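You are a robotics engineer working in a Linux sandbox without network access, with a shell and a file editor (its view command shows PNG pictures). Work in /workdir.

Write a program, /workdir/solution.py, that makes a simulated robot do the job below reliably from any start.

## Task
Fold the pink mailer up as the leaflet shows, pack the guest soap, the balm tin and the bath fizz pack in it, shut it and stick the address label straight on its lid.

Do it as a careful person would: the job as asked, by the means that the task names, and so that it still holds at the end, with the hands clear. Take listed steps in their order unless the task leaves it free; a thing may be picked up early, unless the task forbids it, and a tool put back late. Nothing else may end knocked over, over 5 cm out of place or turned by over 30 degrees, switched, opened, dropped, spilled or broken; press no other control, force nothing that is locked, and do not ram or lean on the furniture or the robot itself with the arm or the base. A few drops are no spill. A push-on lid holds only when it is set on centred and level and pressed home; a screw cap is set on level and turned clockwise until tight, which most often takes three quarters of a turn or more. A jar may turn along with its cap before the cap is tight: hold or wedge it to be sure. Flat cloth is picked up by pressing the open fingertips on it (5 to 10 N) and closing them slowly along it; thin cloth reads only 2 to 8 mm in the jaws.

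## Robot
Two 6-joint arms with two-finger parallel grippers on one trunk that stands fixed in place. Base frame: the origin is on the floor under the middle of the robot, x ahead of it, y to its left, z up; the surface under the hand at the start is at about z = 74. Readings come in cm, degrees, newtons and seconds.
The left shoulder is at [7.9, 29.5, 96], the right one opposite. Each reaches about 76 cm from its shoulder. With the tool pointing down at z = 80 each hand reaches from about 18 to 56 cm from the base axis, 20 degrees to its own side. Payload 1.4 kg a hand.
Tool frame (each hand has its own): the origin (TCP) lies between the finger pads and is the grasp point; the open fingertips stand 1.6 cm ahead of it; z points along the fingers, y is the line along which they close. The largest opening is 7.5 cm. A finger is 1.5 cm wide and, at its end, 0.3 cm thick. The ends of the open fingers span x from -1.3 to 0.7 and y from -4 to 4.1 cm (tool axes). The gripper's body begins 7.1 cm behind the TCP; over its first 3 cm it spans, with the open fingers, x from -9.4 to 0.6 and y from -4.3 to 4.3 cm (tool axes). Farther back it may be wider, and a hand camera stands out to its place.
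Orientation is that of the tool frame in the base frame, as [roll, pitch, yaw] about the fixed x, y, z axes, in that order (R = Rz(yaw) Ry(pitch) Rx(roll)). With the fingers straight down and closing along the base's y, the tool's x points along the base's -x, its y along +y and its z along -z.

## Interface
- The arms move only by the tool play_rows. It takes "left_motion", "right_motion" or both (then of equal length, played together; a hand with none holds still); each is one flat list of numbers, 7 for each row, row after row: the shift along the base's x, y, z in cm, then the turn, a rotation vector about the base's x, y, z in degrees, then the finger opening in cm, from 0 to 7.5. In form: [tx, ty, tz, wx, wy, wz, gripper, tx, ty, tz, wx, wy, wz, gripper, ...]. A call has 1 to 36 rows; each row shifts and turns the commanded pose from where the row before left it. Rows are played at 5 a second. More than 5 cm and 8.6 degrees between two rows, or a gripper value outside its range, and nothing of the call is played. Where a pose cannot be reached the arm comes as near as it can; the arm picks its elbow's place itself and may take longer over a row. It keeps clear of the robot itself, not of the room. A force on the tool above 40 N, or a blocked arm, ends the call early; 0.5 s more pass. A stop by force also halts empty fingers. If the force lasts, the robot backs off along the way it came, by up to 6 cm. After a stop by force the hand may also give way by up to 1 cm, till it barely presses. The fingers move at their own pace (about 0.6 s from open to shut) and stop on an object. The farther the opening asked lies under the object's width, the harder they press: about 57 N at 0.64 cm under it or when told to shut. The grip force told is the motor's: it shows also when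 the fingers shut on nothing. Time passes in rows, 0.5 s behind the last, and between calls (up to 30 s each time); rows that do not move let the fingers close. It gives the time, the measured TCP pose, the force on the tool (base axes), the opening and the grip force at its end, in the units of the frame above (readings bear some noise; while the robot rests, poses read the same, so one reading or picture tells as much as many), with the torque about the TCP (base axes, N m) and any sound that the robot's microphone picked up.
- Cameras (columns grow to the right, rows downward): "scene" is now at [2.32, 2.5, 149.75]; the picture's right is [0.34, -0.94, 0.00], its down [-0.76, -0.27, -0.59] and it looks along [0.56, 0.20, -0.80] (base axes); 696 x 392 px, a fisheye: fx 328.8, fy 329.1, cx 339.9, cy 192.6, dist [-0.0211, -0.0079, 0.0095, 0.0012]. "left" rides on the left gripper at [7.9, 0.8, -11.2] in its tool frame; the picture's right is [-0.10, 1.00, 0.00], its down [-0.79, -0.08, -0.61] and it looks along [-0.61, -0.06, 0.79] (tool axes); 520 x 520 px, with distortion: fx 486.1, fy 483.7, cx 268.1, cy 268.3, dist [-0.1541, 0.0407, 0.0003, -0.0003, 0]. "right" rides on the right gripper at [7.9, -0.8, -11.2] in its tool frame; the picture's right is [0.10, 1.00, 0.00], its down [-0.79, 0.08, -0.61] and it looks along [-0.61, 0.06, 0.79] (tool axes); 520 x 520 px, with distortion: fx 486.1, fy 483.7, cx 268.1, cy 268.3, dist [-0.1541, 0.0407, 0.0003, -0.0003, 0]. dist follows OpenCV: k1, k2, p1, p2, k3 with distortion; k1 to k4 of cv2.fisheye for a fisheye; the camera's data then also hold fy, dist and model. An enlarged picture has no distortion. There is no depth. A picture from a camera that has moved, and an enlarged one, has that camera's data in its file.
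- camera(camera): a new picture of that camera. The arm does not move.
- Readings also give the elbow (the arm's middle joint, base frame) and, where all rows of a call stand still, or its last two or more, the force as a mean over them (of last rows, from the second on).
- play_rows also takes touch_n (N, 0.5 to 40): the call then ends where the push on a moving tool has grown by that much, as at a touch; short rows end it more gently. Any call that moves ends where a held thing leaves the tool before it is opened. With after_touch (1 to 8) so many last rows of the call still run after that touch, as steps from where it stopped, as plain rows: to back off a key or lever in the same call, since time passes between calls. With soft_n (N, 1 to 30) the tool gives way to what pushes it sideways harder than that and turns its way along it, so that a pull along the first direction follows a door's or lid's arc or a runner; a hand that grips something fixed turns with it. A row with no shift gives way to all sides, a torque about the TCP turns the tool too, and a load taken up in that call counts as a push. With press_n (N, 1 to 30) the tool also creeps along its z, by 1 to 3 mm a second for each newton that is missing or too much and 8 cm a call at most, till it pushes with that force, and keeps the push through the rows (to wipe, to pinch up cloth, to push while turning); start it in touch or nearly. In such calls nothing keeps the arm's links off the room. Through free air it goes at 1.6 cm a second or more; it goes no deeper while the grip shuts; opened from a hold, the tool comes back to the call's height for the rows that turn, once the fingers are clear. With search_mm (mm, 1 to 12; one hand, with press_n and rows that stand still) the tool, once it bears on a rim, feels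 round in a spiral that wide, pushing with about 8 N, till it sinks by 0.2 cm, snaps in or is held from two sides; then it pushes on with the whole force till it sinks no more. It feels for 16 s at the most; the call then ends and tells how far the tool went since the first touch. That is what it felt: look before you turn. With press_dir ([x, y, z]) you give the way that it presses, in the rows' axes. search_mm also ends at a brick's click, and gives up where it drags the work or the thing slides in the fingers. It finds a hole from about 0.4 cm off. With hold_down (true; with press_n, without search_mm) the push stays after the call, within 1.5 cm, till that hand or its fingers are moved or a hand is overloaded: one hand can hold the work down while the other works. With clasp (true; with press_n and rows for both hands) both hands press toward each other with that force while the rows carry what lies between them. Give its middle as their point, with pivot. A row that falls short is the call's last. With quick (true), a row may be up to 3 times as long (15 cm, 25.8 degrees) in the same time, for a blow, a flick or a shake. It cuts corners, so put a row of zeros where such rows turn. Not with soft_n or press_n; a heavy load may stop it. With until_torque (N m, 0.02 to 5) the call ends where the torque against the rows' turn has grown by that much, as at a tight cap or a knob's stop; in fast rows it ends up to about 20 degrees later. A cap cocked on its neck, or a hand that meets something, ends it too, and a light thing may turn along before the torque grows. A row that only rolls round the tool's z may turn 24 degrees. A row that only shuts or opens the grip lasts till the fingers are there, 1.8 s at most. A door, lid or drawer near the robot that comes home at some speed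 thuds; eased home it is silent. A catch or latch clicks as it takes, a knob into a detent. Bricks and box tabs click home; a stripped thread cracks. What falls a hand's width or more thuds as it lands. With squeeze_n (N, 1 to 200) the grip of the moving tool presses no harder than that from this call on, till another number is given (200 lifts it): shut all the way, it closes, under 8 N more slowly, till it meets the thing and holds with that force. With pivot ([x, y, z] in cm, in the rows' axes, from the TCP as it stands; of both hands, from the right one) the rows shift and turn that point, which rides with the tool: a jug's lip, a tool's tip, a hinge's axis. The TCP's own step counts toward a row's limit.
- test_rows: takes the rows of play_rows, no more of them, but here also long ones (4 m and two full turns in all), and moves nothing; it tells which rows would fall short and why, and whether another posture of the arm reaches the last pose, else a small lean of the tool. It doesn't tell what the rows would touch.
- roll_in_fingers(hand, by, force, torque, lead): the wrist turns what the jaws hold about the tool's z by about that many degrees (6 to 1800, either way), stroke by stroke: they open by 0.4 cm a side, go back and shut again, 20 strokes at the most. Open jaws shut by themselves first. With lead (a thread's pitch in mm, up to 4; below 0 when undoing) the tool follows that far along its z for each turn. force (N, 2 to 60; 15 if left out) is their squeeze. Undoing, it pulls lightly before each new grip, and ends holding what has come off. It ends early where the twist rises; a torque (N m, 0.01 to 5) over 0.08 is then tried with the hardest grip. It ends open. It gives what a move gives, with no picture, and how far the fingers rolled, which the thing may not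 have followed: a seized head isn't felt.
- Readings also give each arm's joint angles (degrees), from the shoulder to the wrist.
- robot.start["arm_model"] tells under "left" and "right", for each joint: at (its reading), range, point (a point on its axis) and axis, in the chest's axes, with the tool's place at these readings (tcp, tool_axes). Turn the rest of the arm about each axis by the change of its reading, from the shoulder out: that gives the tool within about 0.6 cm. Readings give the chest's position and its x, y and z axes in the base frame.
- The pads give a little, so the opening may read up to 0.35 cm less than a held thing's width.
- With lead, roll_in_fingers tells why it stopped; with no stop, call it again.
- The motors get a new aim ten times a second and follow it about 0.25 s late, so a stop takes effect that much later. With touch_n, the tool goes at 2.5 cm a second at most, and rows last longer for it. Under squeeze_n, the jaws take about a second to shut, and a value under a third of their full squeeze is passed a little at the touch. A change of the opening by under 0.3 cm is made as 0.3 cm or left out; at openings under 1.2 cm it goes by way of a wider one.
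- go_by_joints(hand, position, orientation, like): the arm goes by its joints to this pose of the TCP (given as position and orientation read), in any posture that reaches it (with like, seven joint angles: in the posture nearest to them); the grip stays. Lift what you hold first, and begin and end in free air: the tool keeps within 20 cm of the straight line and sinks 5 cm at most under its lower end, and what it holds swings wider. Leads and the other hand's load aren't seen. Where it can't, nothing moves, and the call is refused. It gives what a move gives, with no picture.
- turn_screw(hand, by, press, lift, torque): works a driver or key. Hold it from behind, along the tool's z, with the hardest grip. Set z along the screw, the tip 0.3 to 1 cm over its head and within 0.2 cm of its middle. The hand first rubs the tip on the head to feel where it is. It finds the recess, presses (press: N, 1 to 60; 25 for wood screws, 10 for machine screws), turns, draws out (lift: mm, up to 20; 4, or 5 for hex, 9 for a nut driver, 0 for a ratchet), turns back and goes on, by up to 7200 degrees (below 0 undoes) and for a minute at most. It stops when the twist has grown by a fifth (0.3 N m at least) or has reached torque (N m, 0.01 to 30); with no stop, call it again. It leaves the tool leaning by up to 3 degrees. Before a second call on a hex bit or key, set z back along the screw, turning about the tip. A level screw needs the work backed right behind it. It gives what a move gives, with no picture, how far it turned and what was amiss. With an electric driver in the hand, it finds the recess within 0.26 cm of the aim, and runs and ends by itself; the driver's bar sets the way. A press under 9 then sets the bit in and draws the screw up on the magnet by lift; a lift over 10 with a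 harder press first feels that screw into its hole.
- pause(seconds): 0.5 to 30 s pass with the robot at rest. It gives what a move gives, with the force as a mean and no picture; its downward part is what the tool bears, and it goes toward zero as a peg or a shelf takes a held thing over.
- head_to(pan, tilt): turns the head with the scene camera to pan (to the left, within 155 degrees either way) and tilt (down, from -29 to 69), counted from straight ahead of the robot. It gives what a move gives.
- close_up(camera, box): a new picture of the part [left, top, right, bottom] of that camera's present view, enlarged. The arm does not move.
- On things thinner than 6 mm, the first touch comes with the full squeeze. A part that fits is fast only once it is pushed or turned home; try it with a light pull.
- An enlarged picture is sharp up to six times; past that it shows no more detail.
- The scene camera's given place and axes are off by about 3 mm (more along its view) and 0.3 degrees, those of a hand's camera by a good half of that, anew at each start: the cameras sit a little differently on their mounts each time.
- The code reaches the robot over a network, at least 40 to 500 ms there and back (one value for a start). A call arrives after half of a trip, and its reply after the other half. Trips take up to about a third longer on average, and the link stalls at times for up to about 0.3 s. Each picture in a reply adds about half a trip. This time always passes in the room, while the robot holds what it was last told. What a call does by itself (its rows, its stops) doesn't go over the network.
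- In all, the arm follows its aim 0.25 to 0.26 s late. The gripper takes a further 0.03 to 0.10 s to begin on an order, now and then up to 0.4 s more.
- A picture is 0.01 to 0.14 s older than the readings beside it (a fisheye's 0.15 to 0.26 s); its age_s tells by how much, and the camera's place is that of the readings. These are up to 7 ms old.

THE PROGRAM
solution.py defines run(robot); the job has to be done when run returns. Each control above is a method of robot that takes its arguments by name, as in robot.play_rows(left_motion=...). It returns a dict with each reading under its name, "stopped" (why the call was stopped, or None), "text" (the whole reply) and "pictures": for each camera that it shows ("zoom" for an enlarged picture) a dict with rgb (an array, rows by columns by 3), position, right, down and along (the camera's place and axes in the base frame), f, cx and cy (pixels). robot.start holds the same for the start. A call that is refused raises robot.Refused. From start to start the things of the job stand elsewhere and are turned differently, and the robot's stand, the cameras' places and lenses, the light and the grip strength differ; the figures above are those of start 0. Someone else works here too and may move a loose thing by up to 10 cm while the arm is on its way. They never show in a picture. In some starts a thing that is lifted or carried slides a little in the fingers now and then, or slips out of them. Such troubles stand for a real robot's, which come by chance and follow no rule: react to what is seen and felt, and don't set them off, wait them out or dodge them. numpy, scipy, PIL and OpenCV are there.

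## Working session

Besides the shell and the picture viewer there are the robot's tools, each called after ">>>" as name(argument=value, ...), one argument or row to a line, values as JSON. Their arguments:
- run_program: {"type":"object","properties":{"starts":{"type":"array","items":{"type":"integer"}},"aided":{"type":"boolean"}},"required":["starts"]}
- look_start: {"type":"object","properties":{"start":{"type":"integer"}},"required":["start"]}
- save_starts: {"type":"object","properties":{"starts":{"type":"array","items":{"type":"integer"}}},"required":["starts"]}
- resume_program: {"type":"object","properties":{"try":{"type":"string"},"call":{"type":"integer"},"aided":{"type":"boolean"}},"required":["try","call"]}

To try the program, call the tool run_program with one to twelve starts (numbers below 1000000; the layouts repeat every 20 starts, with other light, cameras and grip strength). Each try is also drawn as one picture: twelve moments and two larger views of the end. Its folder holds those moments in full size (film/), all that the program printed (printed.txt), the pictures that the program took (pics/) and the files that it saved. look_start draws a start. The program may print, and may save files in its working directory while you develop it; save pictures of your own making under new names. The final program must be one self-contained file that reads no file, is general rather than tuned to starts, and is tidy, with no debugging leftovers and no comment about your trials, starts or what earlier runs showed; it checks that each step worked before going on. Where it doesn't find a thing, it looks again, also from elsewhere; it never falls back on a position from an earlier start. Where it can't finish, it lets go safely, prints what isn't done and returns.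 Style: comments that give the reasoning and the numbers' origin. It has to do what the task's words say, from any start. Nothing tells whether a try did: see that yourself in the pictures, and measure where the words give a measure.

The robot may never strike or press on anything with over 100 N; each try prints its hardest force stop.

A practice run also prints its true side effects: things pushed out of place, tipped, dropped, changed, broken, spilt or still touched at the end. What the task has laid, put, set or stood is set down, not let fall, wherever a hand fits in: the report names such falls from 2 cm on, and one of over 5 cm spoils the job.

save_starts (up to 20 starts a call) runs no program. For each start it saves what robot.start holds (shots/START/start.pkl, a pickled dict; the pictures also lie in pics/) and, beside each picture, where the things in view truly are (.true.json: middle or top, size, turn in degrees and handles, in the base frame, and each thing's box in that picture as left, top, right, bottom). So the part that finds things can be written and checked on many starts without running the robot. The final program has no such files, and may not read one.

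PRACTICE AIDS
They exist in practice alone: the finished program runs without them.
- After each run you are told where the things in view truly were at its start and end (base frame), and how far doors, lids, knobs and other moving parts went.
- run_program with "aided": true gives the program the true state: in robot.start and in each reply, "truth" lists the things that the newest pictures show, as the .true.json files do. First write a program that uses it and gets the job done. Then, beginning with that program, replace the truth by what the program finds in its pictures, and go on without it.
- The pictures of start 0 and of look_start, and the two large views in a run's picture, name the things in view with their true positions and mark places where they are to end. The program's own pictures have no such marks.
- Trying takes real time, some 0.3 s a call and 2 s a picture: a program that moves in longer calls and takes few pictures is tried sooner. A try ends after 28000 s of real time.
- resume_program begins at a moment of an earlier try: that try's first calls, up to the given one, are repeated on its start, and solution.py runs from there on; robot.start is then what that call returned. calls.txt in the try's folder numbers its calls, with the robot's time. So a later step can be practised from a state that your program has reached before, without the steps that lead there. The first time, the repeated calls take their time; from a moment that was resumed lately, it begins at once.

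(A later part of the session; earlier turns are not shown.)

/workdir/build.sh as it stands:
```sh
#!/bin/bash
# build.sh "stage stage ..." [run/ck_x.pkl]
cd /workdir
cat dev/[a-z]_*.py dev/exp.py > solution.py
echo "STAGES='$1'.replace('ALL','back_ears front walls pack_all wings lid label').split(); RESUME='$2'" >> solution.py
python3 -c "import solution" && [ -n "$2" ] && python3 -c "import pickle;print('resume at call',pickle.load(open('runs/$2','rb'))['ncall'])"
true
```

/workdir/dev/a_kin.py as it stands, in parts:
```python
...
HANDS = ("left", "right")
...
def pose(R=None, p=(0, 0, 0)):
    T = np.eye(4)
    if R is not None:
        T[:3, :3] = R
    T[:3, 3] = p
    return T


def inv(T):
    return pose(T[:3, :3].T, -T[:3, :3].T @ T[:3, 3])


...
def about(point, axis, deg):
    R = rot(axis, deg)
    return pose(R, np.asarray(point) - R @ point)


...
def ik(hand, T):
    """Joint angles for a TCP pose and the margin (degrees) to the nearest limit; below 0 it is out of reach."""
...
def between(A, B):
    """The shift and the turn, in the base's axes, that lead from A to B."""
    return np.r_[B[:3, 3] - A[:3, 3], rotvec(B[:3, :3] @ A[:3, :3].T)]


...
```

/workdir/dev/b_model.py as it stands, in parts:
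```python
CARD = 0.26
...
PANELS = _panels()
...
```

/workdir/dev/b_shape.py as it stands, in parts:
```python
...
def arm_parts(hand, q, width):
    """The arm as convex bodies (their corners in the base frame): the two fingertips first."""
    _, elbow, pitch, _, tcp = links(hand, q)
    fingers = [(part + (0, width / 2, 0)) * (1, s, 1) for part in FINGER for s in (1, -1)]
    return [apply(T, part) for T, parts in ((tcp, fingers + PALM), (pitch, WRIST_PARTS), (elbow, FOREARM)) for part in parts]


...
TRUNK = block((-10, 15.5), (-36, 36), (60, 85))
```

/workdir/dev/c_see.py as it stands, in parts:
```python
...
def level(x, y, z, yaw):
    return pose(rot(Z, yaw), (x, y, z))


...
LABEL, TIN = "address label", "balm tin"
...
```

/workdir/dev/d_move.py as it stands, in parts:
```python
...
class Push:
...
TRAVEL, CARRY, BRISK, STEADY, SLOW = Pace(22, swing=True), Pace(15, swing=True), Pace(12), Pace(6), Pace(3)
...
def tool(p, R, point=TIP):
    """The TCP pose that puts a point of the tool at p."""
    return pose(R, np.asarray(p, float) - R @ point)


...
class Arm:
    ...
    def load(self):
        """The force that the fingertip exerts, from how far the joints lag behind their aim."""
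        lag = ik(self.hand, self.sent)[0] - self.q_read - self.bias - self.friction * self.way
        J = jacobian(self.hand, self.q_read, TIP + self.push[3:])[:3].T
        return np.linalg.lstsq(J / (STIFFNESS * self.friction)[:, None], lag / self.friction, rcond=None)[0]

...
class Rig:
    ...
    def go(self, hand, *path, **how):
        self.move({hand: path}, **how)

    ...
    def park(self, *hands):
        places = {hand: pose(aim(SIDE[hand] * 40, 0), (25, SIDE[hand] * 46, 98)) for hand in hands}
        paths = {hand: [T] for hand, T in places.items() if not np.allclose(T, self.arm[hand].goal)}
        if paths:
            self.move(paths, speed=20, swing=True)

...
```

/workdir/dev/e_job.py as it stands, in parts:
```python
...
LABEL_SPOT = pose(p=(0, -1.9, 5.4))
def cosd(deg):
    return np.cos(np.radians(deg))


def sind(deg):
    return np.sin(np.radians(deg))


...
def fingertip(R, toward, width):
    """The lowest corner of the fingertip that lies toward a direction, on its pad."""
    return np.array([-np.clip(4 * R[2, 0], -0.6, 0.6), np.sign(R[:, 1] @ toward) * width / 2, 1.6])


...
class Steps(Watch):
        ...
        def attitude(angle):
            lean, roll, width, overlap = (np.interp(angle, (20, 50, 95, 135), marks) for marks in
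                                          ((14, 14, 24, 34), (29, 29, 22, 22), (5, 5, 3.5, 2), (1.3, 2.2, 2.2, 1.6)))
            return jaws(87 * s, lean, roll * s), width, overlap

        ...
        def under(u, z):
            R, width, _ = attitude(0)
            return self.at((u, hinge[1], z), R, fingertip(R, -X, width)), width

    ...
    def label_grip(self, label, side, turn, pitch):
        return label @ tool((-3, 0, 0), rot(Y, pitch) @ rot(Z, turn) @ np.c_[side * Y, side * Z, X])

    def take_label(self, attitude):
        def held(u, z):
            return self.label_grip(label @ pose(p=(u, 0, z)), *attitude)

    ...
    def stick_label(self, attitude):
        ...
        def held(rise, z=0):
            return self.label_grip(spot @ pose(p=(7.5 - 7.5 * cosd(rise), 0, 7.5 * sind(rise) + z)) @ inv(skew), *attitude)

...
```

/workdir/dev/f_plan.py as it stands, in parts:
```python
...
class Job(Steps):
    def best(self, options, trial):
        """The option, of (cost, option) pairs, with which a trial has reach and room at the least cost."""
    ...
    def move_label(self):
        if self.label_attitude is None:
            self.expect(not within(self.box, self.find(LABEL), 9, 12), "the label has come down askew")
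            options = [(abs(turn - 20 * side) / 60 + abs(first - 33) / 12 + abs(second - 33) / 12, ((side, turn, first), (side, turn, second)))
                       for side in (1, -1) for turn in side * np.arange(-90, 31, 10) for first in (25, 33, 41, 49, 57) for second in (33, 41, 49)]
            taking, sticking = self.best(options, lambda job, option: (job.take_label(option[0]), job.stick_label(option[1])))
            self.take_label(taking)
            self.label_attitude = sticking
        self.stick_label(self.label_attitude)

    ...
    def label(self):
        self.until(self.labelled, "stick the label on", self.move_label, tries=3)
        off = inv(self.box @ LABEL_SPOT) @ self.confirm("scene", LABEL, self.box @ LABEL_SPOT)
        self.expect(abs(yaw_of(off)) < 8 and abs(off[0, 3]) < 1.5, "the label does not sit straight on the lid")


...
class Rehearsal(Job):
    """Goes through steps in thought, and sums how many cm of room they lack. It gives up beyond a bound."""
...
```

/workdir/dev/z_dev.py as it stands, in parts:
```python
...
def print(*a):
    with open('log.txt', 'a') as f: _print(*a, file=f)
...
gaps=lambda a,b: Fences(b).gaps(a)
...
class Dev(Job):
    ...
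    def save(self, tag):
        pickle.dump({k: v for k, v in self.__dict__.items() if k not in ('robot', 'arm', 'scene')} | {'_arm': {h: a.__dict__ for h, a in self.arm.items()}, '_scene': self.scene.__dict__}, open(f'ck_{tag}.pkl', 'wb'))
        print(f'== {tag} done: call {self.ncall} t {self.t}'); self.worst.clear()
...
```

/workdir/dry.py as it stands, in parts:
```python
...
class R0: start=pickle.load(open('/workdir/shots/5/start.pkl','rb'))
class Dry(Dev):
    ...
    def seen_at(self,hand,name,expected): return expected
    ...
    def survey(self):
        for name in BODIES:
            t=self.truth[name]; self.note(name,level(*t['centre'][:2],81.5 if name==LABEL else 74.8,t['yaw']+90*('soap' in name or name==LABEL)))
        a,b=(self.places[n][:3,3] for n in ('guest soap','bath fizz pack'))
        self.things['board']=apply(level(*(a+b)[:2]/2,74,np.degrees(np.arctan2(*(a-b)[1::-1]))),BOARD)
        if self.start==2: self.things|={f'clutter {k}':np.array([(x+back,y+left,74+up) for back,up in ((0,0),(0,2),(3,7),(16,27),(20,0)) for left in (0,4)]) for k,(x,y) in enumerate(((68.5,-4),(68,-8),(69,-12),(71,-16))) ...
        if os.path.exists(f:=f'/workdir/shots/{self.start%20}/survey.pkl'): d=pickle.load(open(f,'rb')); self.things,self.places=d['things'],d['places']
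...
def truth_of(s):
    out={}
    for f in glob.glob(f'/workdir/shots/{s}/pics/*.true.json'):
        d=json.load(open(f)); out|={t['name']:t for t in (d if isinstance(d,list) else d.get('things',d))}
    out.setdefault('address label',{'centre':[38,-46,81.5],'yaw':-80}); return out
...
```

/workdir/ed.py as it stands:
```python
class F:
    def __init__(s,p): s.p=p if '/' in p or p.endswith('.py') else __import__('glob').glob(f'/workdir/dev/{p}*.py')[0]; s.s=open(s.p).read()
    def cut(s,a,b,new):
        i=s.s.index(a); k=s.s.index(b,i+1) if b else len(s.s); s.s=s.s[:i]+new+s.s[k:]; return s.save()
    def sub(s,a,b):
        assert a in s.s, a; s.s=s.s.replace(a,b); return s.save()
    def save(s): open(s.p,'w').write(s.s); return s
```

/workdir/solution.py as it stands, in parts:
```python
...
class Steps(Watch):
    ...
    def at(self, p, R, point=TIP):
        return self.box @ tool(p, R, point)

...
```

```bash
cd /workdir && PYTHONPATH=. python3 - <<'E'
from ed import F
F('e_').sub("self.at((3, 0, CARD), R, point), 2, Push(-12","self.at((1, 0, CARD), R, point), 2, Push(-12").sub("self.at((-10, 0, CARD)","self.at((-12, 0, CARD)")
E
cat > /tmp/l6.py <<'E'
exec(open('/workdir/data.py').read())
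for s in range(20): t=truth_of(s)['address label']; t2=truth_of(s+20)['address label']; print(s,t['centre'][:2],t['yaw']+90,t2['centre'][:2],t2['yaw']+90,end=' | ')
print()
j=Dry(R0); j.park(*HANDS); j.truth=truth_of(6); j.box=level(48,1,74,0); j.start=6; j.survey(); j.angles.update({k:90 for k in PANELS})
for side in (1,-1):
  for turn in range(-120,121,15):
    row=[]
    for p in (10,25,33,41,49,57,70):
        r=Rehearsal(j,99)
        try: r.take_label((side,turn,p)); row.append(' '.join(f'{k[:2]}{v:.1f}' for k,v in r.lacks.items() if v>0) or 'OK')
        except NoRoom: row.append('-')
    if set(row)!={'-'}: print(side,turn,row)
E
python3 /tmp/l6.py
```

```text
0 [45.2, -35.6] 12.0 [45.2, -35.6] 12.0 | 1 [46.0, -42.4] 37.0 [46.0, -42.4] 37.0 | 2 [48.0, -34.3] 25.0 [48.0, -34.4] 25.0 | 3 [40.2, -42.4] 21.0 [40.2, -42.4] 21.0 | 4 [38, -46] 10 [42.0, -45.1] 6.0 | 5 [38, -46] 10 [48.3, -43.4] 10.0 | 6 [23.6, -27.4] -25.0 [23.6, -27.4] -25.0 | 7 [35.5, -37.8] 18.0 [35.5, -37.8] 18.0 | 8 [37.1, -31.7] 35.0 [37.1, -31.7] 35.0 | 9 [35.3, -47.5] 28.0 [38, -46] 10 | 10 [38.2, -34.5] 36.0 [38.2, -34.5] 36.0 | 11 [50.7, -42.9] 12.0 [38, -46] 10 | 12 [32.2, -29.0] 20.0 [32.2, -29.0] 20.0 | 13 [44.4, -39.2] -15.0 [44.4, -39.2] -15.0 | 14 [44.8, -42.6] -3.0 [44.8, -42.7] -3.0 | 15 [48.4, -28.3] 27.0 [38, -46] 10 | 16 [38, -46] 10 [28.2, -41.9] 26.0 | 17 [41.2, -44.3] -30.0 [41.2, -44.3] -30.0 | 18 [42.5, -37.9] -29.0 [42.5, -37.9] -29.0 | 19 [44.6, -40.4] 21.0 [44.6, -40.4] 21.0 | 
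1 -15 ['tr23.0 re0.5', '-', '-', '-', '-', '-', '-']
1 0 ['tr23.2', '-', '-', '-', '-', '-', '-']
1 45 ['-', 'fe0.1 tr18.4 re0.4', 'fe0.2 tr17.9 re1.3', 'fe0.3 tr17.1 re1.6', 'fe0.4 tr16.3 re1.8', 'fe0.4 tr15.4 re1.5', 'fe0.7 tr15.1 re0.9']
1 60 ['fe1.6 tr16.8 ta1.7', 'fe1.6 tr18.0 ta0.4', 'fe1.7 tr18.6', 'fe1.7 tr19.2', 'fe1.9 tr19.5', 'fe2.0 tr19.1', 'fe2.3 tr18.9']
1 75 ['fe3.1 tr16.6 ta2.4', 'fe3.0 tr18.0 ta2.5', 'fe2.9 tr18.5 ta2.4', 'fe3.1 tr18.8 ta2.4', 'fe3.3 tr18.6 ta2.3', 'fe3.4 tr18.9 ta2.3', 'fe3.8 tr18.4 ta2.2']
1 90 ['-', '-', 'fe4.3 tr15.0 ta4.6 re1.9', 'fe4.5 tr15.8 ta5.1 re1.1', 'fe4.5 tr16.4 ta5.5 re0.3', 'fe4.6 tr16.9 ta5.9', 'fe4.8 tr17.4 ta6.3']
-1 -45 ['-', '-', '-', '-', 'fe0.4 tr8.8 re1.6', 'fe0.5 tr8.3 re1.2', 'fe0.7 tr6.6 re1.2']
-1 -30 ['-', 'tr14.1 re0.9', 'tr12.0', 'tr10.3', 'tr8.7', 'tr7.8', 'tr6.9']
-1 -15 ['tr23.8 re1.8', 'tr14.3', 'tr12.3', 'tr10.4', 'tr8.7', 'tr8.0', 'tr7.5']
-1 0 ['tr23.2', 'tr12.7', 'tr10.7', 'tr10.1', 'tr9.7', 'tr8.5', 'tr8.0']
-1 15 ['tr23.1', 'tr13.0', 'tr11.1 re1.3', '-', '-', 'tr9.4 re1.7', 'tr8.3']
-1 30 ['tr23.3', '-', '-', '-', '-', '-', '-']
-1 75 ['tr18.7 ta0.8', '-', '-', '-', '-', '-', '-']
-1 90 ['fe0.5 tr18.7 ta1.4', 'fe0.5 tr18.6 ta0.3 re1.6', '-', '-', '-', '-', '-']
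```

>>> look_start(
  start=6,
)

```text
time: 0.0
left_position: [25.81, 29.69, 98.81]
left_orientation: [-178.6, 0.7, 179.4]
left_wrist_force: [-0.3, 1.0, -0.7]
left_wrist_torque: [-0.02, -0.02, -0.02]
left_width: 7.5
left_gripper_force: 0.1
left_joint angles: [-0.1, -7.1, 0.0, 109.4, 77.1, 88.6, -0.7]
left_elbow: [4.7, 29.99, 122.22]
right_position: [27.14, 1.64, 95.64]
right_orientation: [179.2, 0.8, -178.6]
right_wrist_force: [0.7, -0.1, -0.2]
right_wrist_torque: [0.01, -0.02, -0.01]
right_width: 7.5
right_gripper_force: 0.1
right_joint angles: [51.2, 29.7, 0.0, 72.3, 76.9, 90.1, 49.8]
right_elbow: [15.42, -18.19, 118.9]
chest position: [0.01, -0.02, 96.0]
chest axes: [[1.0, 0.0, 0.0], [0.0, 1.0, 0.0], [0.0, 0.0, 1.0]]
head pan, tilt: [-0.4, 64.8]
pictures: runs/108_start6/pics/000_scene.png, runs/108_start6/pics/000_right.png, runs/108_start6/pics/000_left.png
```

```bash
cd /workdir && ls runs/107_start4/film | head -20; python3 - <<'E'
import pickle
d=pickle.load(open('/workdir/dev/probe.pkl','rb')); print(type(d),len(d)); print(d[0] if isinstance(d,list) else list(d)[:3])
E
grep -l "probe" dev/*.py dev/*.txt; grep -n -A22 "def x_probe" dev/old_exp.txt | head -50
```

```text
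00_0s.png
01_35s.png
02_64s.png
03_71s.png
04_115s.png
05_171s.png
06_243s.png
07_345s.png
08_482s.png
09_569s.png
10_665s.png
11_771s.png
<class 'list'> 200
([array([ 8.03785253, 29.59237729, 90.62734704, 56.52314686, -1.53400783,
        6.92260115]), array([13.54822307, 30.9683215 , 95.81686344, 51.37490826, -5.06406779,
        3.74151907]), array([ 19.05859361,  32.34426571, 101.00637984,  46.22666967,
        -8.59412774,   0.56043699]), array([ 24.56896415,  33.72020992, 106.19589624,  41.07843108,
       -12.12418769,  -2.62064509]), array([ 30.07933469,  35.09615412, 111.38541264,  35.93019248,
       -15.65424764,  -5.80172716]), array([ 35.58970523,  36.47209833, 116.57492904,  30.78195389,
       -19.18430759,  -8.98280924]), array([ 41.10007577,  37.84804254, 121.76444544,  25.63371529,
       -22.71436754, -12.16389132]), array([ 46.61044631,  39.22398675, 126.95396184,  20.4854767 ,
       -26.24442749, -15.34497339]), array([ 47.94053576,  39.55611121, 128.20660372,  19.24279842,
       -27.09651093, -16.11282079]), array([ 49.2706252 ,  39.88823568, 129.45924561,  18.00012014,
       -27.94859436, -16.88066819]), array([ 50.60071464,  40.22036014, 130.7118875 ,  16.75744186,
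       -28.8006778 , -17.64851559]), array([ 51.93080408,  40.5524846 , 131.96452939,  15.51476358,
       -29.65276124, -18.41636299]), array([ 53.26089352,  40.88460907, 133.21717128,  14.27208529,
       -30.50484467, -19.18421038]), array([ 54.59098296,  41.21673353, 134.46981317,  13.02940701,
       -31.35692811, -19.95205778]), array([ 55.9210724 ,  41.548858  , 135.72245506,  11.78672873,
       -32.20901155, -20.71990518]), array([ 57.25116184,  41.88098246, 136.97509695,  10.54405045,
       -33.06109498, -21.48775258]), array([ 58.58125128,  42.21310692, 138.22773884,   9.30137217,
       -33.91317842, -22.25559998]), array([ 59.91134072,  42.54523139, 139.48038073,   8.05869389,
       -34.76526185, -23.02344737]), array([ 61.24143016,  42.87735585, 140.73302262,   6.81601561,
       -35.61734529, -23.79129477]), array([ 62.5715196 ,  43.20948032, 141.98566451,   5.57333733,
       -36.46942873, -24.55914217]), array([ 63.90160905,  43.54160478, 143.2383064 ,   4.33065904,
       -37.32151216, -25.32698957]), array([ 65.23169849,  43.87372924, 144.49094829,   3.08798076,
       -38.1735956 , -26.09483697]), array([ 66.56178793,  44.20585371, 145.74359018,   1.84530248,
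       -39.02567904, -26.86268436]), array([ 67.89187737,  44.53797817, 146.99623207,   0.6026242 ,
       -39.87776247, -27.63053176]), array([ 69.22196681,  44.87010264, 148.24887395,  -0.64005408,
       -40.72984591, -28.39837916]), array([ 70.55205625,  45.2022271 , 149.50151584,  -1.88273236,
       -41.58192935, -29.16622656]), array([ 71.88214569,  45.53435156, 150.75415773,  -3.12541064,
       -42.43401278, -29.93407396]), array([ 73.21223513,  45.86647603, 152.00679962,  -4.36808892,
       -43.28609622, -30.70192135]), array([ 74.54232457,  46.19860049, 153.25944151,  -5.61076721,
       -44.13817966, -31.46976875]), array([ 75.87241401,  46.53072496, 154.5120834 ,  -6.85344549,
       -44.99026309, -32.23761615]), array([ 77.20250345,  46.86284942, 155.76472529,  -8.09612377,
       -45.84234653, -33.00546355]), array([ 78.5325929 ,  47.19497388, 157.01736718,  -9.33880205,
       -46.69442997, -33.77331095]), array([ 79.86268234,  47.52709835, 158.27000907, -10.58148033,
       -47.5465134 , -34.54115834]), array([ 81.19277178,  47.85922281, 159.52265096, -11.82415861,
       -48.39859684, -35.30900574]), array([ 82.52286122,  48.19134728, 160.77529285, -13.06683689,
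       -49.25068027, -36.07685314]), array([ 83.85295066,  48.52347174, 162.02793474, -14.30951517,
       -50.10276371, -36.84470054]), array([ 85.1830401 ,  48.8555962 , 163.28057663, -15.55219346,
       -50.95484715, -37.61254794])], 16, "the arm would meet the robot's body", array([-34.79788178,  37.66194436, 111.77815529,  12.40887724,
       -34.57233002,  61.49140485]), array([-36.01283248,  43.13812049, 113.08939825,   6.05001552,
       -32.64493624,  62.25452896]))
dev/t4.py
```

```bash
cd /workdir && python3 - <<'E'
from PIL import Image
a=Image.open('runs/108_start6/pics/000_scene.png').convert('RGB'); b=Image.open('runs/107_start4/film/00_0s.png').convert('RGB'); print(a.size,b.size)
a=a.resize((1100,620)); b=b.resize((int(620*b.size[0]/b.size[1]),620))
o=Image.new('RGB',(1100+b.size[0],620)); o.paste(a,(0,0)); o.paste(b,(1100,0)); o.save('pics/m.png')
E
cat > /tmp/pr.py <<'E'
exec(open('/workdir/data.py').read())
d=pickle.load(open('/workdir/dev/probe.pkl','rb'))
import collections; print(collections.Counter(x[2] for x in d))
E
python3 /tmp/pr.py; cat dev/t4.py
```

```text
(696, 392) (640, 400)
Counter({None: 73, "the arm would meet the robot's body": 65, 'the arm would meet the other arm': 62})
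from lib import *
D=pickle.load(open('/workdir/dev/probe.pkl','rb'))
def body(h,q,g=0):
    L=links(h,q); T=L[4]; w=g/2+2.6
    J5=L[2]@pose(p=(WRIST,0,0))
    return dict(j4=np.array([L[2][:3,3]]),wr=np.array([L[3][:3,3],apply(L[3],(0,0,4))]),j5=apply(J5,[(0,0,6),(-3,0,6)]),cam=apply(T,[(8.7,0,-12.2)]),
      rail=apply(T,[(x,y,z) for x in(-9.4,-7,-4.4,-2,.6) for y in(-4.3,-2,0,2,4.3) for z in(-7.1,-9)]), fore=np.linspace(L[1][:3,3],L[2][:3,3],6)[:-1],
      fing=apply(T,[(x+.0,0,z) for z in (1.6,0,-2,-4) for x in np.linspace(.6,-.6+z-1.6,4)]))
S=5;im=np.full((50*S*2,30*S*2*3,3),255,'u1')
for Q,k,why,ql,qs in D[:110]:
    for i,q in enumerate(Q[:k]):
        b=body('right',q)
        for c,n in enumerate(('cam','rail','wr')):
            p=b[n][b[n][:,0].argmin()]
            cv2.circle(im,(int(c*300+(p[0]-0)*10),int((115-p[2])*10)),3 if k and i==k-1 else 1,(255,0,0) if k and i==k-1 else (0,150,0),-1) if p[0]<30 else 0
for z in range(70,115,5): cv2.putText(im,str(z),(0,(115-z)*10),0,.4,(0,0,0))
for c in range(3):
  for x in range(5,30,5): cv2.putText(im,str(x),(c*300+x*10,490),0,.4,(0,0,0))
Image.fromarray(im).save('/workdir/pics/m.png')
from scipy.spatial.distance import cdist
names=list(body('right',D[0][0][0]))
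def dm(q,ql):
    a,b=body('right',q),body('left',ql); return np.array([[cdist(a[m],b[n]).min() for n in names] for m in names])
for use in (0,1):
  M=np.array([dm((Q[k]+Q[k-1])/2,(ql,qs)[use]) for Q,k,why,ql,qs in D if why and 'other' in why])
  f=lambda r:(M-r[:,None]-r[None]).min((1,2))
  r0=np.array([4,3.5,4,2,1,3,.7]);r=least_squares(lambda r:np.r_[f(r),(r-r0)*.1],r0).x
  print(names,r,f(r).std())
import collections
print(collections.Counter(tuple(sorted(names[i] for i in np.unravel_index(m.argmin(),m.shape))) for m in M-r[:,None]-r[None]))
```

View /workdir/pics/m.png

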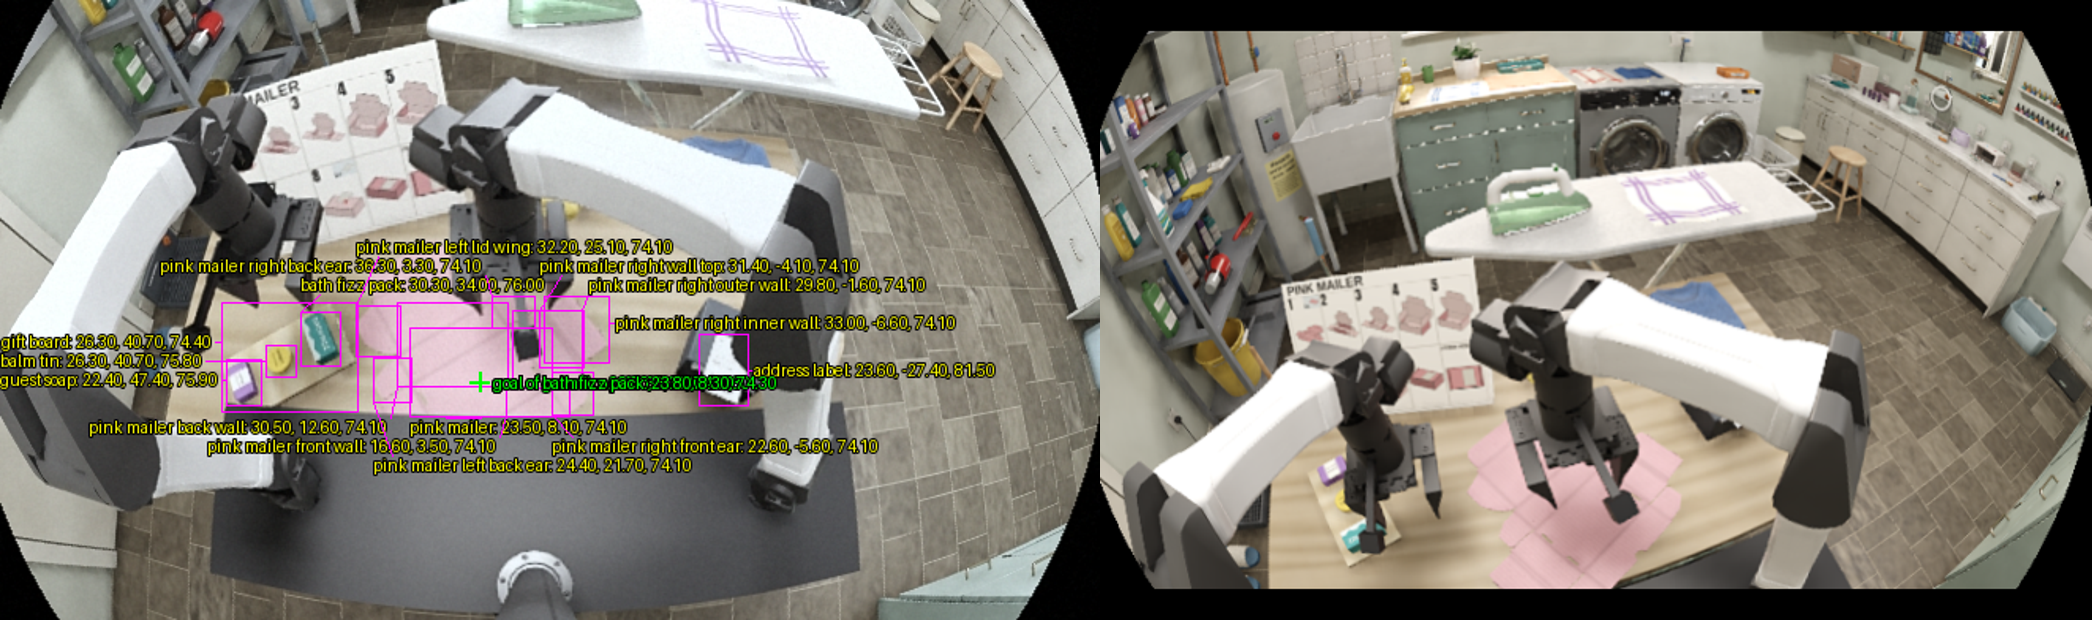

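```bash
cd /workdir && PYTHONPATH=. python3 - <<'E'
from ed import F
F('e_').cut('''        label = self.places[LABEL]
''','    def stick_label','''        label, pitch = self.places[LABEL], attitude[-1]
        clear = max(0, 0.4 + 1.6 * sind(pitch) - 1.7 * cosd(pitch))
        self.go("right", TRAVEL, (held(-1 - 4.5 * cosd(pitch), 4.5 * sind(pitch)), 3.4), rest=2)
        self.go("right", STEADY, held(-2 * cosd(pitch), clear), SLOW, held(0, clear), rest=2)
        self.go("right", (held(0, 0.3 + clear), 1.2), 0, 0, 0, SLOW, held(0, 2), held(0.7, 4), held(0.7, 7), BRISK, held(0, 11))

''')
E
python3 /tmp/l6.py | tail -7; ./D ALL 6 16 12 19; ./build.sh "prepare x_v ALL"
```

```text
-1 -30 ['-', 'tr14.0 re0.9', 'tr11.4', 'tr9.5', 'tr7.0', 'tr4.9', 'tr1.9']
-1 -15 ['tr23.8 re1.8', 'tr14.2', 'tr12.2', 'tr9.8', 'tr7.4', 'tr5.6', 'tr2.0']
-1 0 ['tr23.2', 'tr12.7', 'tr10.7', 'tr9.2', 'tr8.4', 'tr6.2', 'tr3.0']
-1 15 ['tr23.1', 'tr13.0', 'tr11.1 re1.3', '-', '-', 'tr7.3 re0.8', 'tr3.9']
-1 30 ['tr23.3', '-', '-', '-', '-', '-', 'tr4.6 re0.9']
-1 75 ['tr18.7 ta0.8', '-', '-', '-', '-', '-', '-']
-1 90 ['fe0.5 tr18.7 ta1.4', 'fe0.5 tr18.5 ta0.3 re1.6', '-', '-', '-', '-', '-']
16: best wings 1.7 (48.0, 1.0, 0, None) {}
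6: best back_ears 1.1 (((15, 6), (0, -14.5)), 115) {board: 0.1} best back_ears 1.0 (((3, 9), (0, -14.5)), 95) {feeder: 0.2} best front 1.9 (38.0, 8.0, 0, right) {feeder: 0.1} best front 1.9 (38.0, 8.0, 0, right) {feeder: 0.1, board: 0.0} best front 1.0 (37.9, 7.9, 0, right) {feeder: 0.1} best front 1.0 (37.9, 7.9, 0, right) {feeder: 0.1} best walls 1.6 (43.0, 6.0, 0, left) {} best pack_all 1.2 (180, 0, 0) {bath: 0.7} best pack_all 2.9 (180, 6, -16) {} best wings 1.7 (48.0, 1.0, 0, None) {} best label 8.6 ((-1, (0), 57), (-1, (0), 33)) {trunk: 6.2}
19: best wings 1.7 (48.0, 1.0, 0, None) {}
12: best back_ears 2.0 (32.0, 6.0, 0, None) {clutter: 0.5} best back_ears 1.0 (32.0, 6.0, 0, None) {clutter: 0.5} best front 1.8 (38.0, 8.0, 0, right) {} best front 1.8 (38.0, 8.0, 0, right) {} best walls 2.2 (41.0, 10.0, 0, left) {} best wings 1.7 (48.0, 1.0, 0, None) {}
```

```bash
cd /workdir && cat >> dev/exp.py <<'E'
def x_plate(j):
    j.park(*HANDS); label=level(23.6,-27.4,81.5,-25); a=j.arm['right']
    for turn in (-30,0):
      for pitch in (41,49,57,65,75):
        P=[j.label_grip(label@pose(p=(-1,0,z)),-1,turn,pitch) for z in np.linspace(9,-3,25)]
        if ik('right',P[0])[1]<0: P=P[8:]
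        try: j.go('right',TRAVEL,(P[0],3.4),rest=1)
        except Failed as e: print(turn,pitch,e); continue
        rows=[]; prev=a.sent
        for T in P: rows+=[*between(prev,T).tolist(),3.4]; prev=T
        t=j.robot.test_rows(right_motion=rows)['text']; m=re.search(r'rows? (\d+)',t); k=int(m[1])-1 if m else -1
        g=gaps(arm_parts('right',ik('right',P[k])[0],3.4),[TRUNK])[:,0]
        print(turn,pitch,'z',round(P[k][2,3]-81.5,1),'gap',g.min().round(1),g.argmin(),ik('right',P[k])[0].round(),t[:130].replace('\n',' '))
E
./build.sh x_plate
```

```text
(no output)
```

>>> run_program(
  starts=[6],
)

```text
start 6: the program crashed; ended at 24 s after 25 calls; force stops 0; side effects: none; picture: runs/109_start6/film.png
truly, at the start (base frame, cm): pink mailer middle [23.5, 8.1, 74.1], turned -57.0 degrees; guest soap middle [22.4, 47.4, 75.9], turned -150.0 degrees; pink mailer inside top [23.8, 8.3, 74.3], turned -57.0 degrees; balm tin middle [26.3, 40.7, 75.8], turned -150.0 degrees; bath fizz pack middle [30.3, 34.0, 76.0], turned -150.0 degrees; address label middle [23.6, -27.4, 81.5], turned -115.0 degrees; pink mailer right outer wall middle [29.8, -1.6, 74.1], turned to -0.0 degrees (shut 90.0, open 0.0); pink mailer right wall top middle [31.4, -4.1, 74.1], turned to 0.0 degrees (shut 90.0, open 0.0); pink mailer right front ear middle [22.6, -5.6, 74.1], turned to -0.0 degrees (shut 90.0, open 0.0); pink mailer right back ear middle [36.3, 3.3, 74.1], turned to 0.0 degrees (shut 90.0, open 0.0); pink mailer front wall middle [16.6, 3.5, 74.1], turned to 0.0 degrees (shut 90.0, open 0.0); pink mailer right inner wall middle [33.0, -6.6, 74.1], turned to 0.0 degrees (shut 90.0, open 0.0); pink mailer back wall middle [30.5, 12.6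, 74.1], turned to -0.0 degrees (shut 90.0, open 0.0); pink mailer left lid wing middle [32.2, 25.1, 74.1], turned to 0.0 degrees (shut 90.0, open 0.0); pink mailer left back ear middle [24.4, 21.7, 74.1], turned to 0.0 degrees (shut 90.0, open 0.0); gift board middle [26.3, 40.7, 74.4], turned -150.0 degrees
truly, at the end (base frame, cm): pink mailer middle [23.5, 8.1, 74.1], turned -57.0 degrees; guest soap middle [22.4, 47.4, 75.9], turned -150.0 degrees; pink mailer inside top [23.8, 8.3, 74.3], turned -57.0 degrees; balm tin middle [26.3, 40.7, 75.8], turned -150.0 degrees; bath fizz pack middle [30.3, 34.0, 76.0], turned -150.0 degrees; address label middle [23.6, -27.4, 81.5], turned -115.0 degrees; label feeder middle [27.0, -29.0, 77.7], turned -115.0 degrees; gift board middle [26.3, 40.7, 74.4], turned -150.0 degrees; pink mailer right front ear middle [22.6, -5.6, 74.1], turned to -0.0 degrees (shut 90.0, open 0.0); pink mailer right inner wall middle [33.0, -6.6, 74.1], turned to 0.0 degrees (shut 90.0, open 0.0); pink mailer right wall top middle [31.4, -4.1, 74.1], turned to 0.0 degrees (shut 90.0, open 0.0); pink mailer right outer wall middle [29.8, -1.6, 74.1], turned to -0.0 degrees (shut 90.0, open 0.0); pink mailer left lid wing middle [32.2, 25.1, 74.1], turned to 0.0 degrees (shut 90.0, open 0.0); pink mailer front wall middle [16.6, 3.5, 74.1], turned to 0.0 degrees (shut 90.0, open 0.0); pink mailer left back ear middle [24.4, 21.7, 74.1], turned to 0.0 degrees (shut 90.0, open 0.0); pink mailer right back ear middle [36.3, 3.3, 74.1], turned to 0.0 degrees (shut 90.0, open 0.0)
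truly, parts that move: pink mailer right outer wall turns from 90 (shut) to 0 (open) degrees: -0 at the start, -0 to -0 on the way, -0 at the end; pink mailer right wall top turns from 90 (shut) to 0 (open) degrees: 0 at the start, 0 to 0 on the way, 0 at the end; pink mailer right front ear turns from 90 (shut) to 0 (open) degrees: -0 at the start, -0 to -0 on the way, -0 at the end; pink mailer right back ear turns from 90 (shut) to 0 (open) degrees: 0 at the start, 0 to 0 on the way, 0 at the end; pink mailer front wall turns from 90 (shut) to 0 (open) degrees: 0 at the start, 0 to 0 on the way, 0 at the end; pink mailer right inner wall turns from 90 (shut) to 0 (open) degrees: 0 at the start, 0 to 0 on the way, 0 at the end; pink mailer back wall turns from 90 (shut) to 0 (open) degrees: -0 at the start, -0 to -0 on the way, -0 at the end; pink mailer left lid wing turns from 90 (shut) to 0 (open) degrees: 0 at the start, 0 to 0 on the way, 0 at the end
Traceback (most recent call last):
  File "solution.py", line 1969, in run
    j.save(st.replace(':', '_'))
    ~~~~~~^^^^^^^^^^^^^^^^^^^^^^
  File "solution.py", line 1947, in save
    pickle.dump({k: v for k, v in self.__dict__.items() if k not in ('robot', 'arm', 'scene')} | {'_arm': {h: a.__dict__ for h, a in self.arm.items()}, '_scene': self.scene.__dict__}, open(f'ck_{tag}.pkl', 'wb'))
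                                                                                                                                                                  ^^^^^^^^^^
AttributeError: 'Dev' object has no attribute 'scene'

During handling of the above exception, another exception occurred:

Traceback (most recent call last):
  File "solution.py", line 1972, in run
    j.snap('fail')
    ~~~~~~^^^^^^^^
  File "solution.py", line 1945, in snap
    self.zoom(apply(self.box, (2, 0, 4)), radius); self.show(tag='@' + tag + ' ' + sorted(os.listdir('pics'))[-1][:3])
              ~~~~~^^^^^^^^^^^^^^^^^^^^^
  File "solution.py", line 47, in apply
    return np.asarray(pts, float) @ T[:3, :3].T + T[:3, 3]
                                    ~^^^^^^^^
TypeError: 'NoneType' object is not subscriptable
```

```bash
cd /workdir && cat runs/109_start6/log.txt
```

```text
-30 41 z 4.4 gap -0.2 2 [ 63.  24. 134.  62. -42.  28.] right hand would fall short: row 12, 13, 14, 15, 16, 17, 18, 19, 20, 21, 22, 23, 24, 25 (row 12: the arm would meet the robot's bo
-30 49 z 4.0 gap 0.2 2 [ 60.  21. 135.  59. -37.  19.] right hand would fall short: row 13, 14, 15, 16, 17, 18, 19, 20, 21, 22, 23, 24, 25 (row 13: the arm would meet the robot's body; 
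-30 57 z 3.2 gap 0.1 2 [ 56.  20. 135.  56. -33.  10.] right hand would fall short: row 15, 16, 17, 18, 19, 20, 21, 22, 23, 24, 25 (row 15: the arm would meet the robot's body; short by
-30 65 z 2.3 gap 0.3 2 [ 52.  19. 135.  53. -28.   1.] right hand would fall short: row 17, 18, 19, 20, 21, 22, 23, 24, 25 (row 17: the arm would meet the robot's body; short by 0.5 cm 
-30 75 z 0.8 gap 0.7 2 [ 47.  21. 134.  50. -22.  -9.] right hand would fall short: row 20, 21, 22, 23, 24, 25 (row 20: the arm would meet the robot's body; short by 0.4 cm and 0.0 degr
   !! 7 ["right hand out of reach, approached as far as the arm can: row 5 (row 5: the arm would meet the robot's body; short by 0.1 cm and 3.0 degrees)"]
0 41 a move ended early: the arm would meet the robot's body
   !! 10 ["right hand out of reach, approached as far as the arm can: row 1 (row 1: the arm would meet the robot's body; short by 0.1 cm and 3.0 degrees)"]
0 49 a move ended early: the arm would meet the robot's body
   !! 13 ["right hand out of reach, approached as far as the arm can: row 2 (row 2: the arm would meet the robot's body; short by 0.1 cm and 5.0 degrees)"]
0 57 a move ended early: the arm would meet the robot's body
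   !! 15 ["right hand out of reach, approached as far as the arm can: row 1 (row 1: the arm would meet the robot's body; short by 0.5 cm and 8.0 degrees)"]
0 65 a move ended early: the arm would meet the robot's body
0 75 z 2.5 gap 0.5 2 [ 42. -19. 155.  38. -14. -24.] right hand would fall short: row 17, 18, 19, 20, 21, 22, 23, 24, 25 (row 17: the arm would meet the robot's body; short by 0.5 cm 
AttributeError: 'Dev' object has no attribute 'scene' save
```

```bash
cd /workdir && PYTHONPATH=. python3 - <<'E'
from ed import F
F('e_').cut('''        label, pitch = self.places[LABEL], attitude[-1]
''','    def stick_label','''        def under(u, z, width):
            R = self.label_grip(np.eye(4), *attitude)[:3, :3]
            return label @ tool((u, 0, z), R, fingertip(R, -X, width)), width

        label, pitch = self.places[LABEL], attitude[-1]
        if pitch < 60:
            self.go("right", TRAVEL, (held(-1 - 4.5 * cosd(pitch), 4.5 * sind(pitch)), 3.4), rest=2)
            self.go("right", STEADY, held(-2, 0.2), SLOW, held(0, 0.2), rest=2)
            self.go("right", (held(0, 0.3), 1.2), 0, 0, 0, SLOW, held(0, 2), rest=0)
        else:
            self.go("right", TRAVEL, under(-4.5, 6, 7), STEADY, under(-5, 0.5, 7), SLOW, under(-4.9, -1, 7), rest=2)
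            self.go("right", SLOW, under(-3.8, -1, 7), under(-3.3, 0.5, 6), under(-2.5, 0.6, 2), under(-2.3, 0.4, 1.2), 0, 0, 0, rest=0)
        self.go("right", SLOW, held(0.7, 4), held(0.7, 7), BRISK, held(0, 11))

''')
F('f_').sub("for first in (25, 33, 41, 49, 57)","for first in (25, 33, 41, 47, 77)")
F('dev/exp.py').cut('def x_plate',None,'''def x_take(j):
    j.box=level(44,3,j.table,0); j.angles.update({k:90 for k in PANELS})
    options = [(abs(turn - 20 * side) / 60 + abs(first - 33) / 12 + abs(second - 33) / 12, ((side, turn, first), (side, turn, second)))
               for side in (1, -1) for turn in side * np.arange(-90, 31, 10) for first in (25, 33, 41, 47, 77) for second in (33, 41, 49)]
    a, b = j.best(options, lambda job, option: (job.take_label(option[0]), job.stick_label(option[1]))); print(a, b)
    j.verbose='own'; j.take_label(a); j.verbose='zoom'
    j.go('right', CARRY, j.label_grip(j.box@LABEL_SPOT@pose(p=(0,0,10)),*b), STEADY, j.label_grip(j.box@LABEL_SPOT@pose(p=(0,0,4.6)),*b[:2],5), rest=3)
    j.seen_at('scene',LABEL,j.arm['right'].now @ inv(j.label_grip(np.eye(4), *b[:2], 0))@about((-1.5, 0, 0), Y, 7))
''')
E
python3 dry.py "survey x_take" 6; ./build.sh "prepare x_take"; sed -n '/def stick_label/,$p' dev/e_job.py
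```

```text
   nominal x_take 0.0 {'trunk': 11.9, 'hands': 2.0}
   best x_take 6.8 ((-1, np.int64(0), 77), (-1, np.int64(0), 33)) {'trunk': 2.8}
(-1, np.int64(0), 77) (-1, np.int64(0), 33)
6 survey t=3 
   x_take t=23 cmd trunk=-0.6[12]@5 trunk=-0.4[12]@5 stuff=0.5[0, 3]@3
    def stick_label(self, attitude):
        arm, R = self.arm["right"], jaws(100, 45)
        point, pitch, skew = fingertip(R, X, 0), attitude[-1], np.eye(4)

        def held(rise, z=0):
            return self.label_grip(spot @ pose(p=(7.5 - 7.5 * cosd(rise), 0, 7.5 * sind(rise) + z)) @ inv(skew), *attitude)

        def press(u):
            self.land("left", spot @ tool((u, 0, 0), R, point), 2, Push(-7 * Z, point))

        self.look()
        for _ in range(3):
            unhidden, spot = self.box, self.box @ LABEL_SPOT
            self.go("right", CARRY, held(pitch, 6), STEADY, held(5, 4), rest=3)
            if self.look() < 2:
                self.box = unhidden
                break
        expected = arm.now @ inv(self.label_grip(np.eye(4), *attitude[:2], 0))
        droop = about((-1.5, 0, 0), Y, 7)
        if (seen := self.seen_at("scene", LABEL, expected @ droop)) is not None:
            skew = inv(expected @ droop) @ seen
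        elif self.seen_at("scene", LABEL, self.places[LABEL]) is not None:
            self.label_attitude = None
            raise Failed("the label has stayed on its feeder")
        self.go("right", STEADY, held(pitch, 3), SLOW, held(pitch, 1.5), *map(held, np.linspace(pitch, 5, 4)))
        self.label_attitude = None
        press(2.5)
        self.go("right", SLOW, (held(5, 0.3), 1.4), 1.4, pose(p=-3.7 * spot[:3, 0]) @ held(5, 0.3), rest=0)
        self.go("right", BRISK, raised(arm.goal, 3), rest=0)
        self.park("right")
        self.let_go("left")
        press(-2.2)
        self.let_go("left", raised(self.arm["left"].now, 8))
        self.park("left")
```

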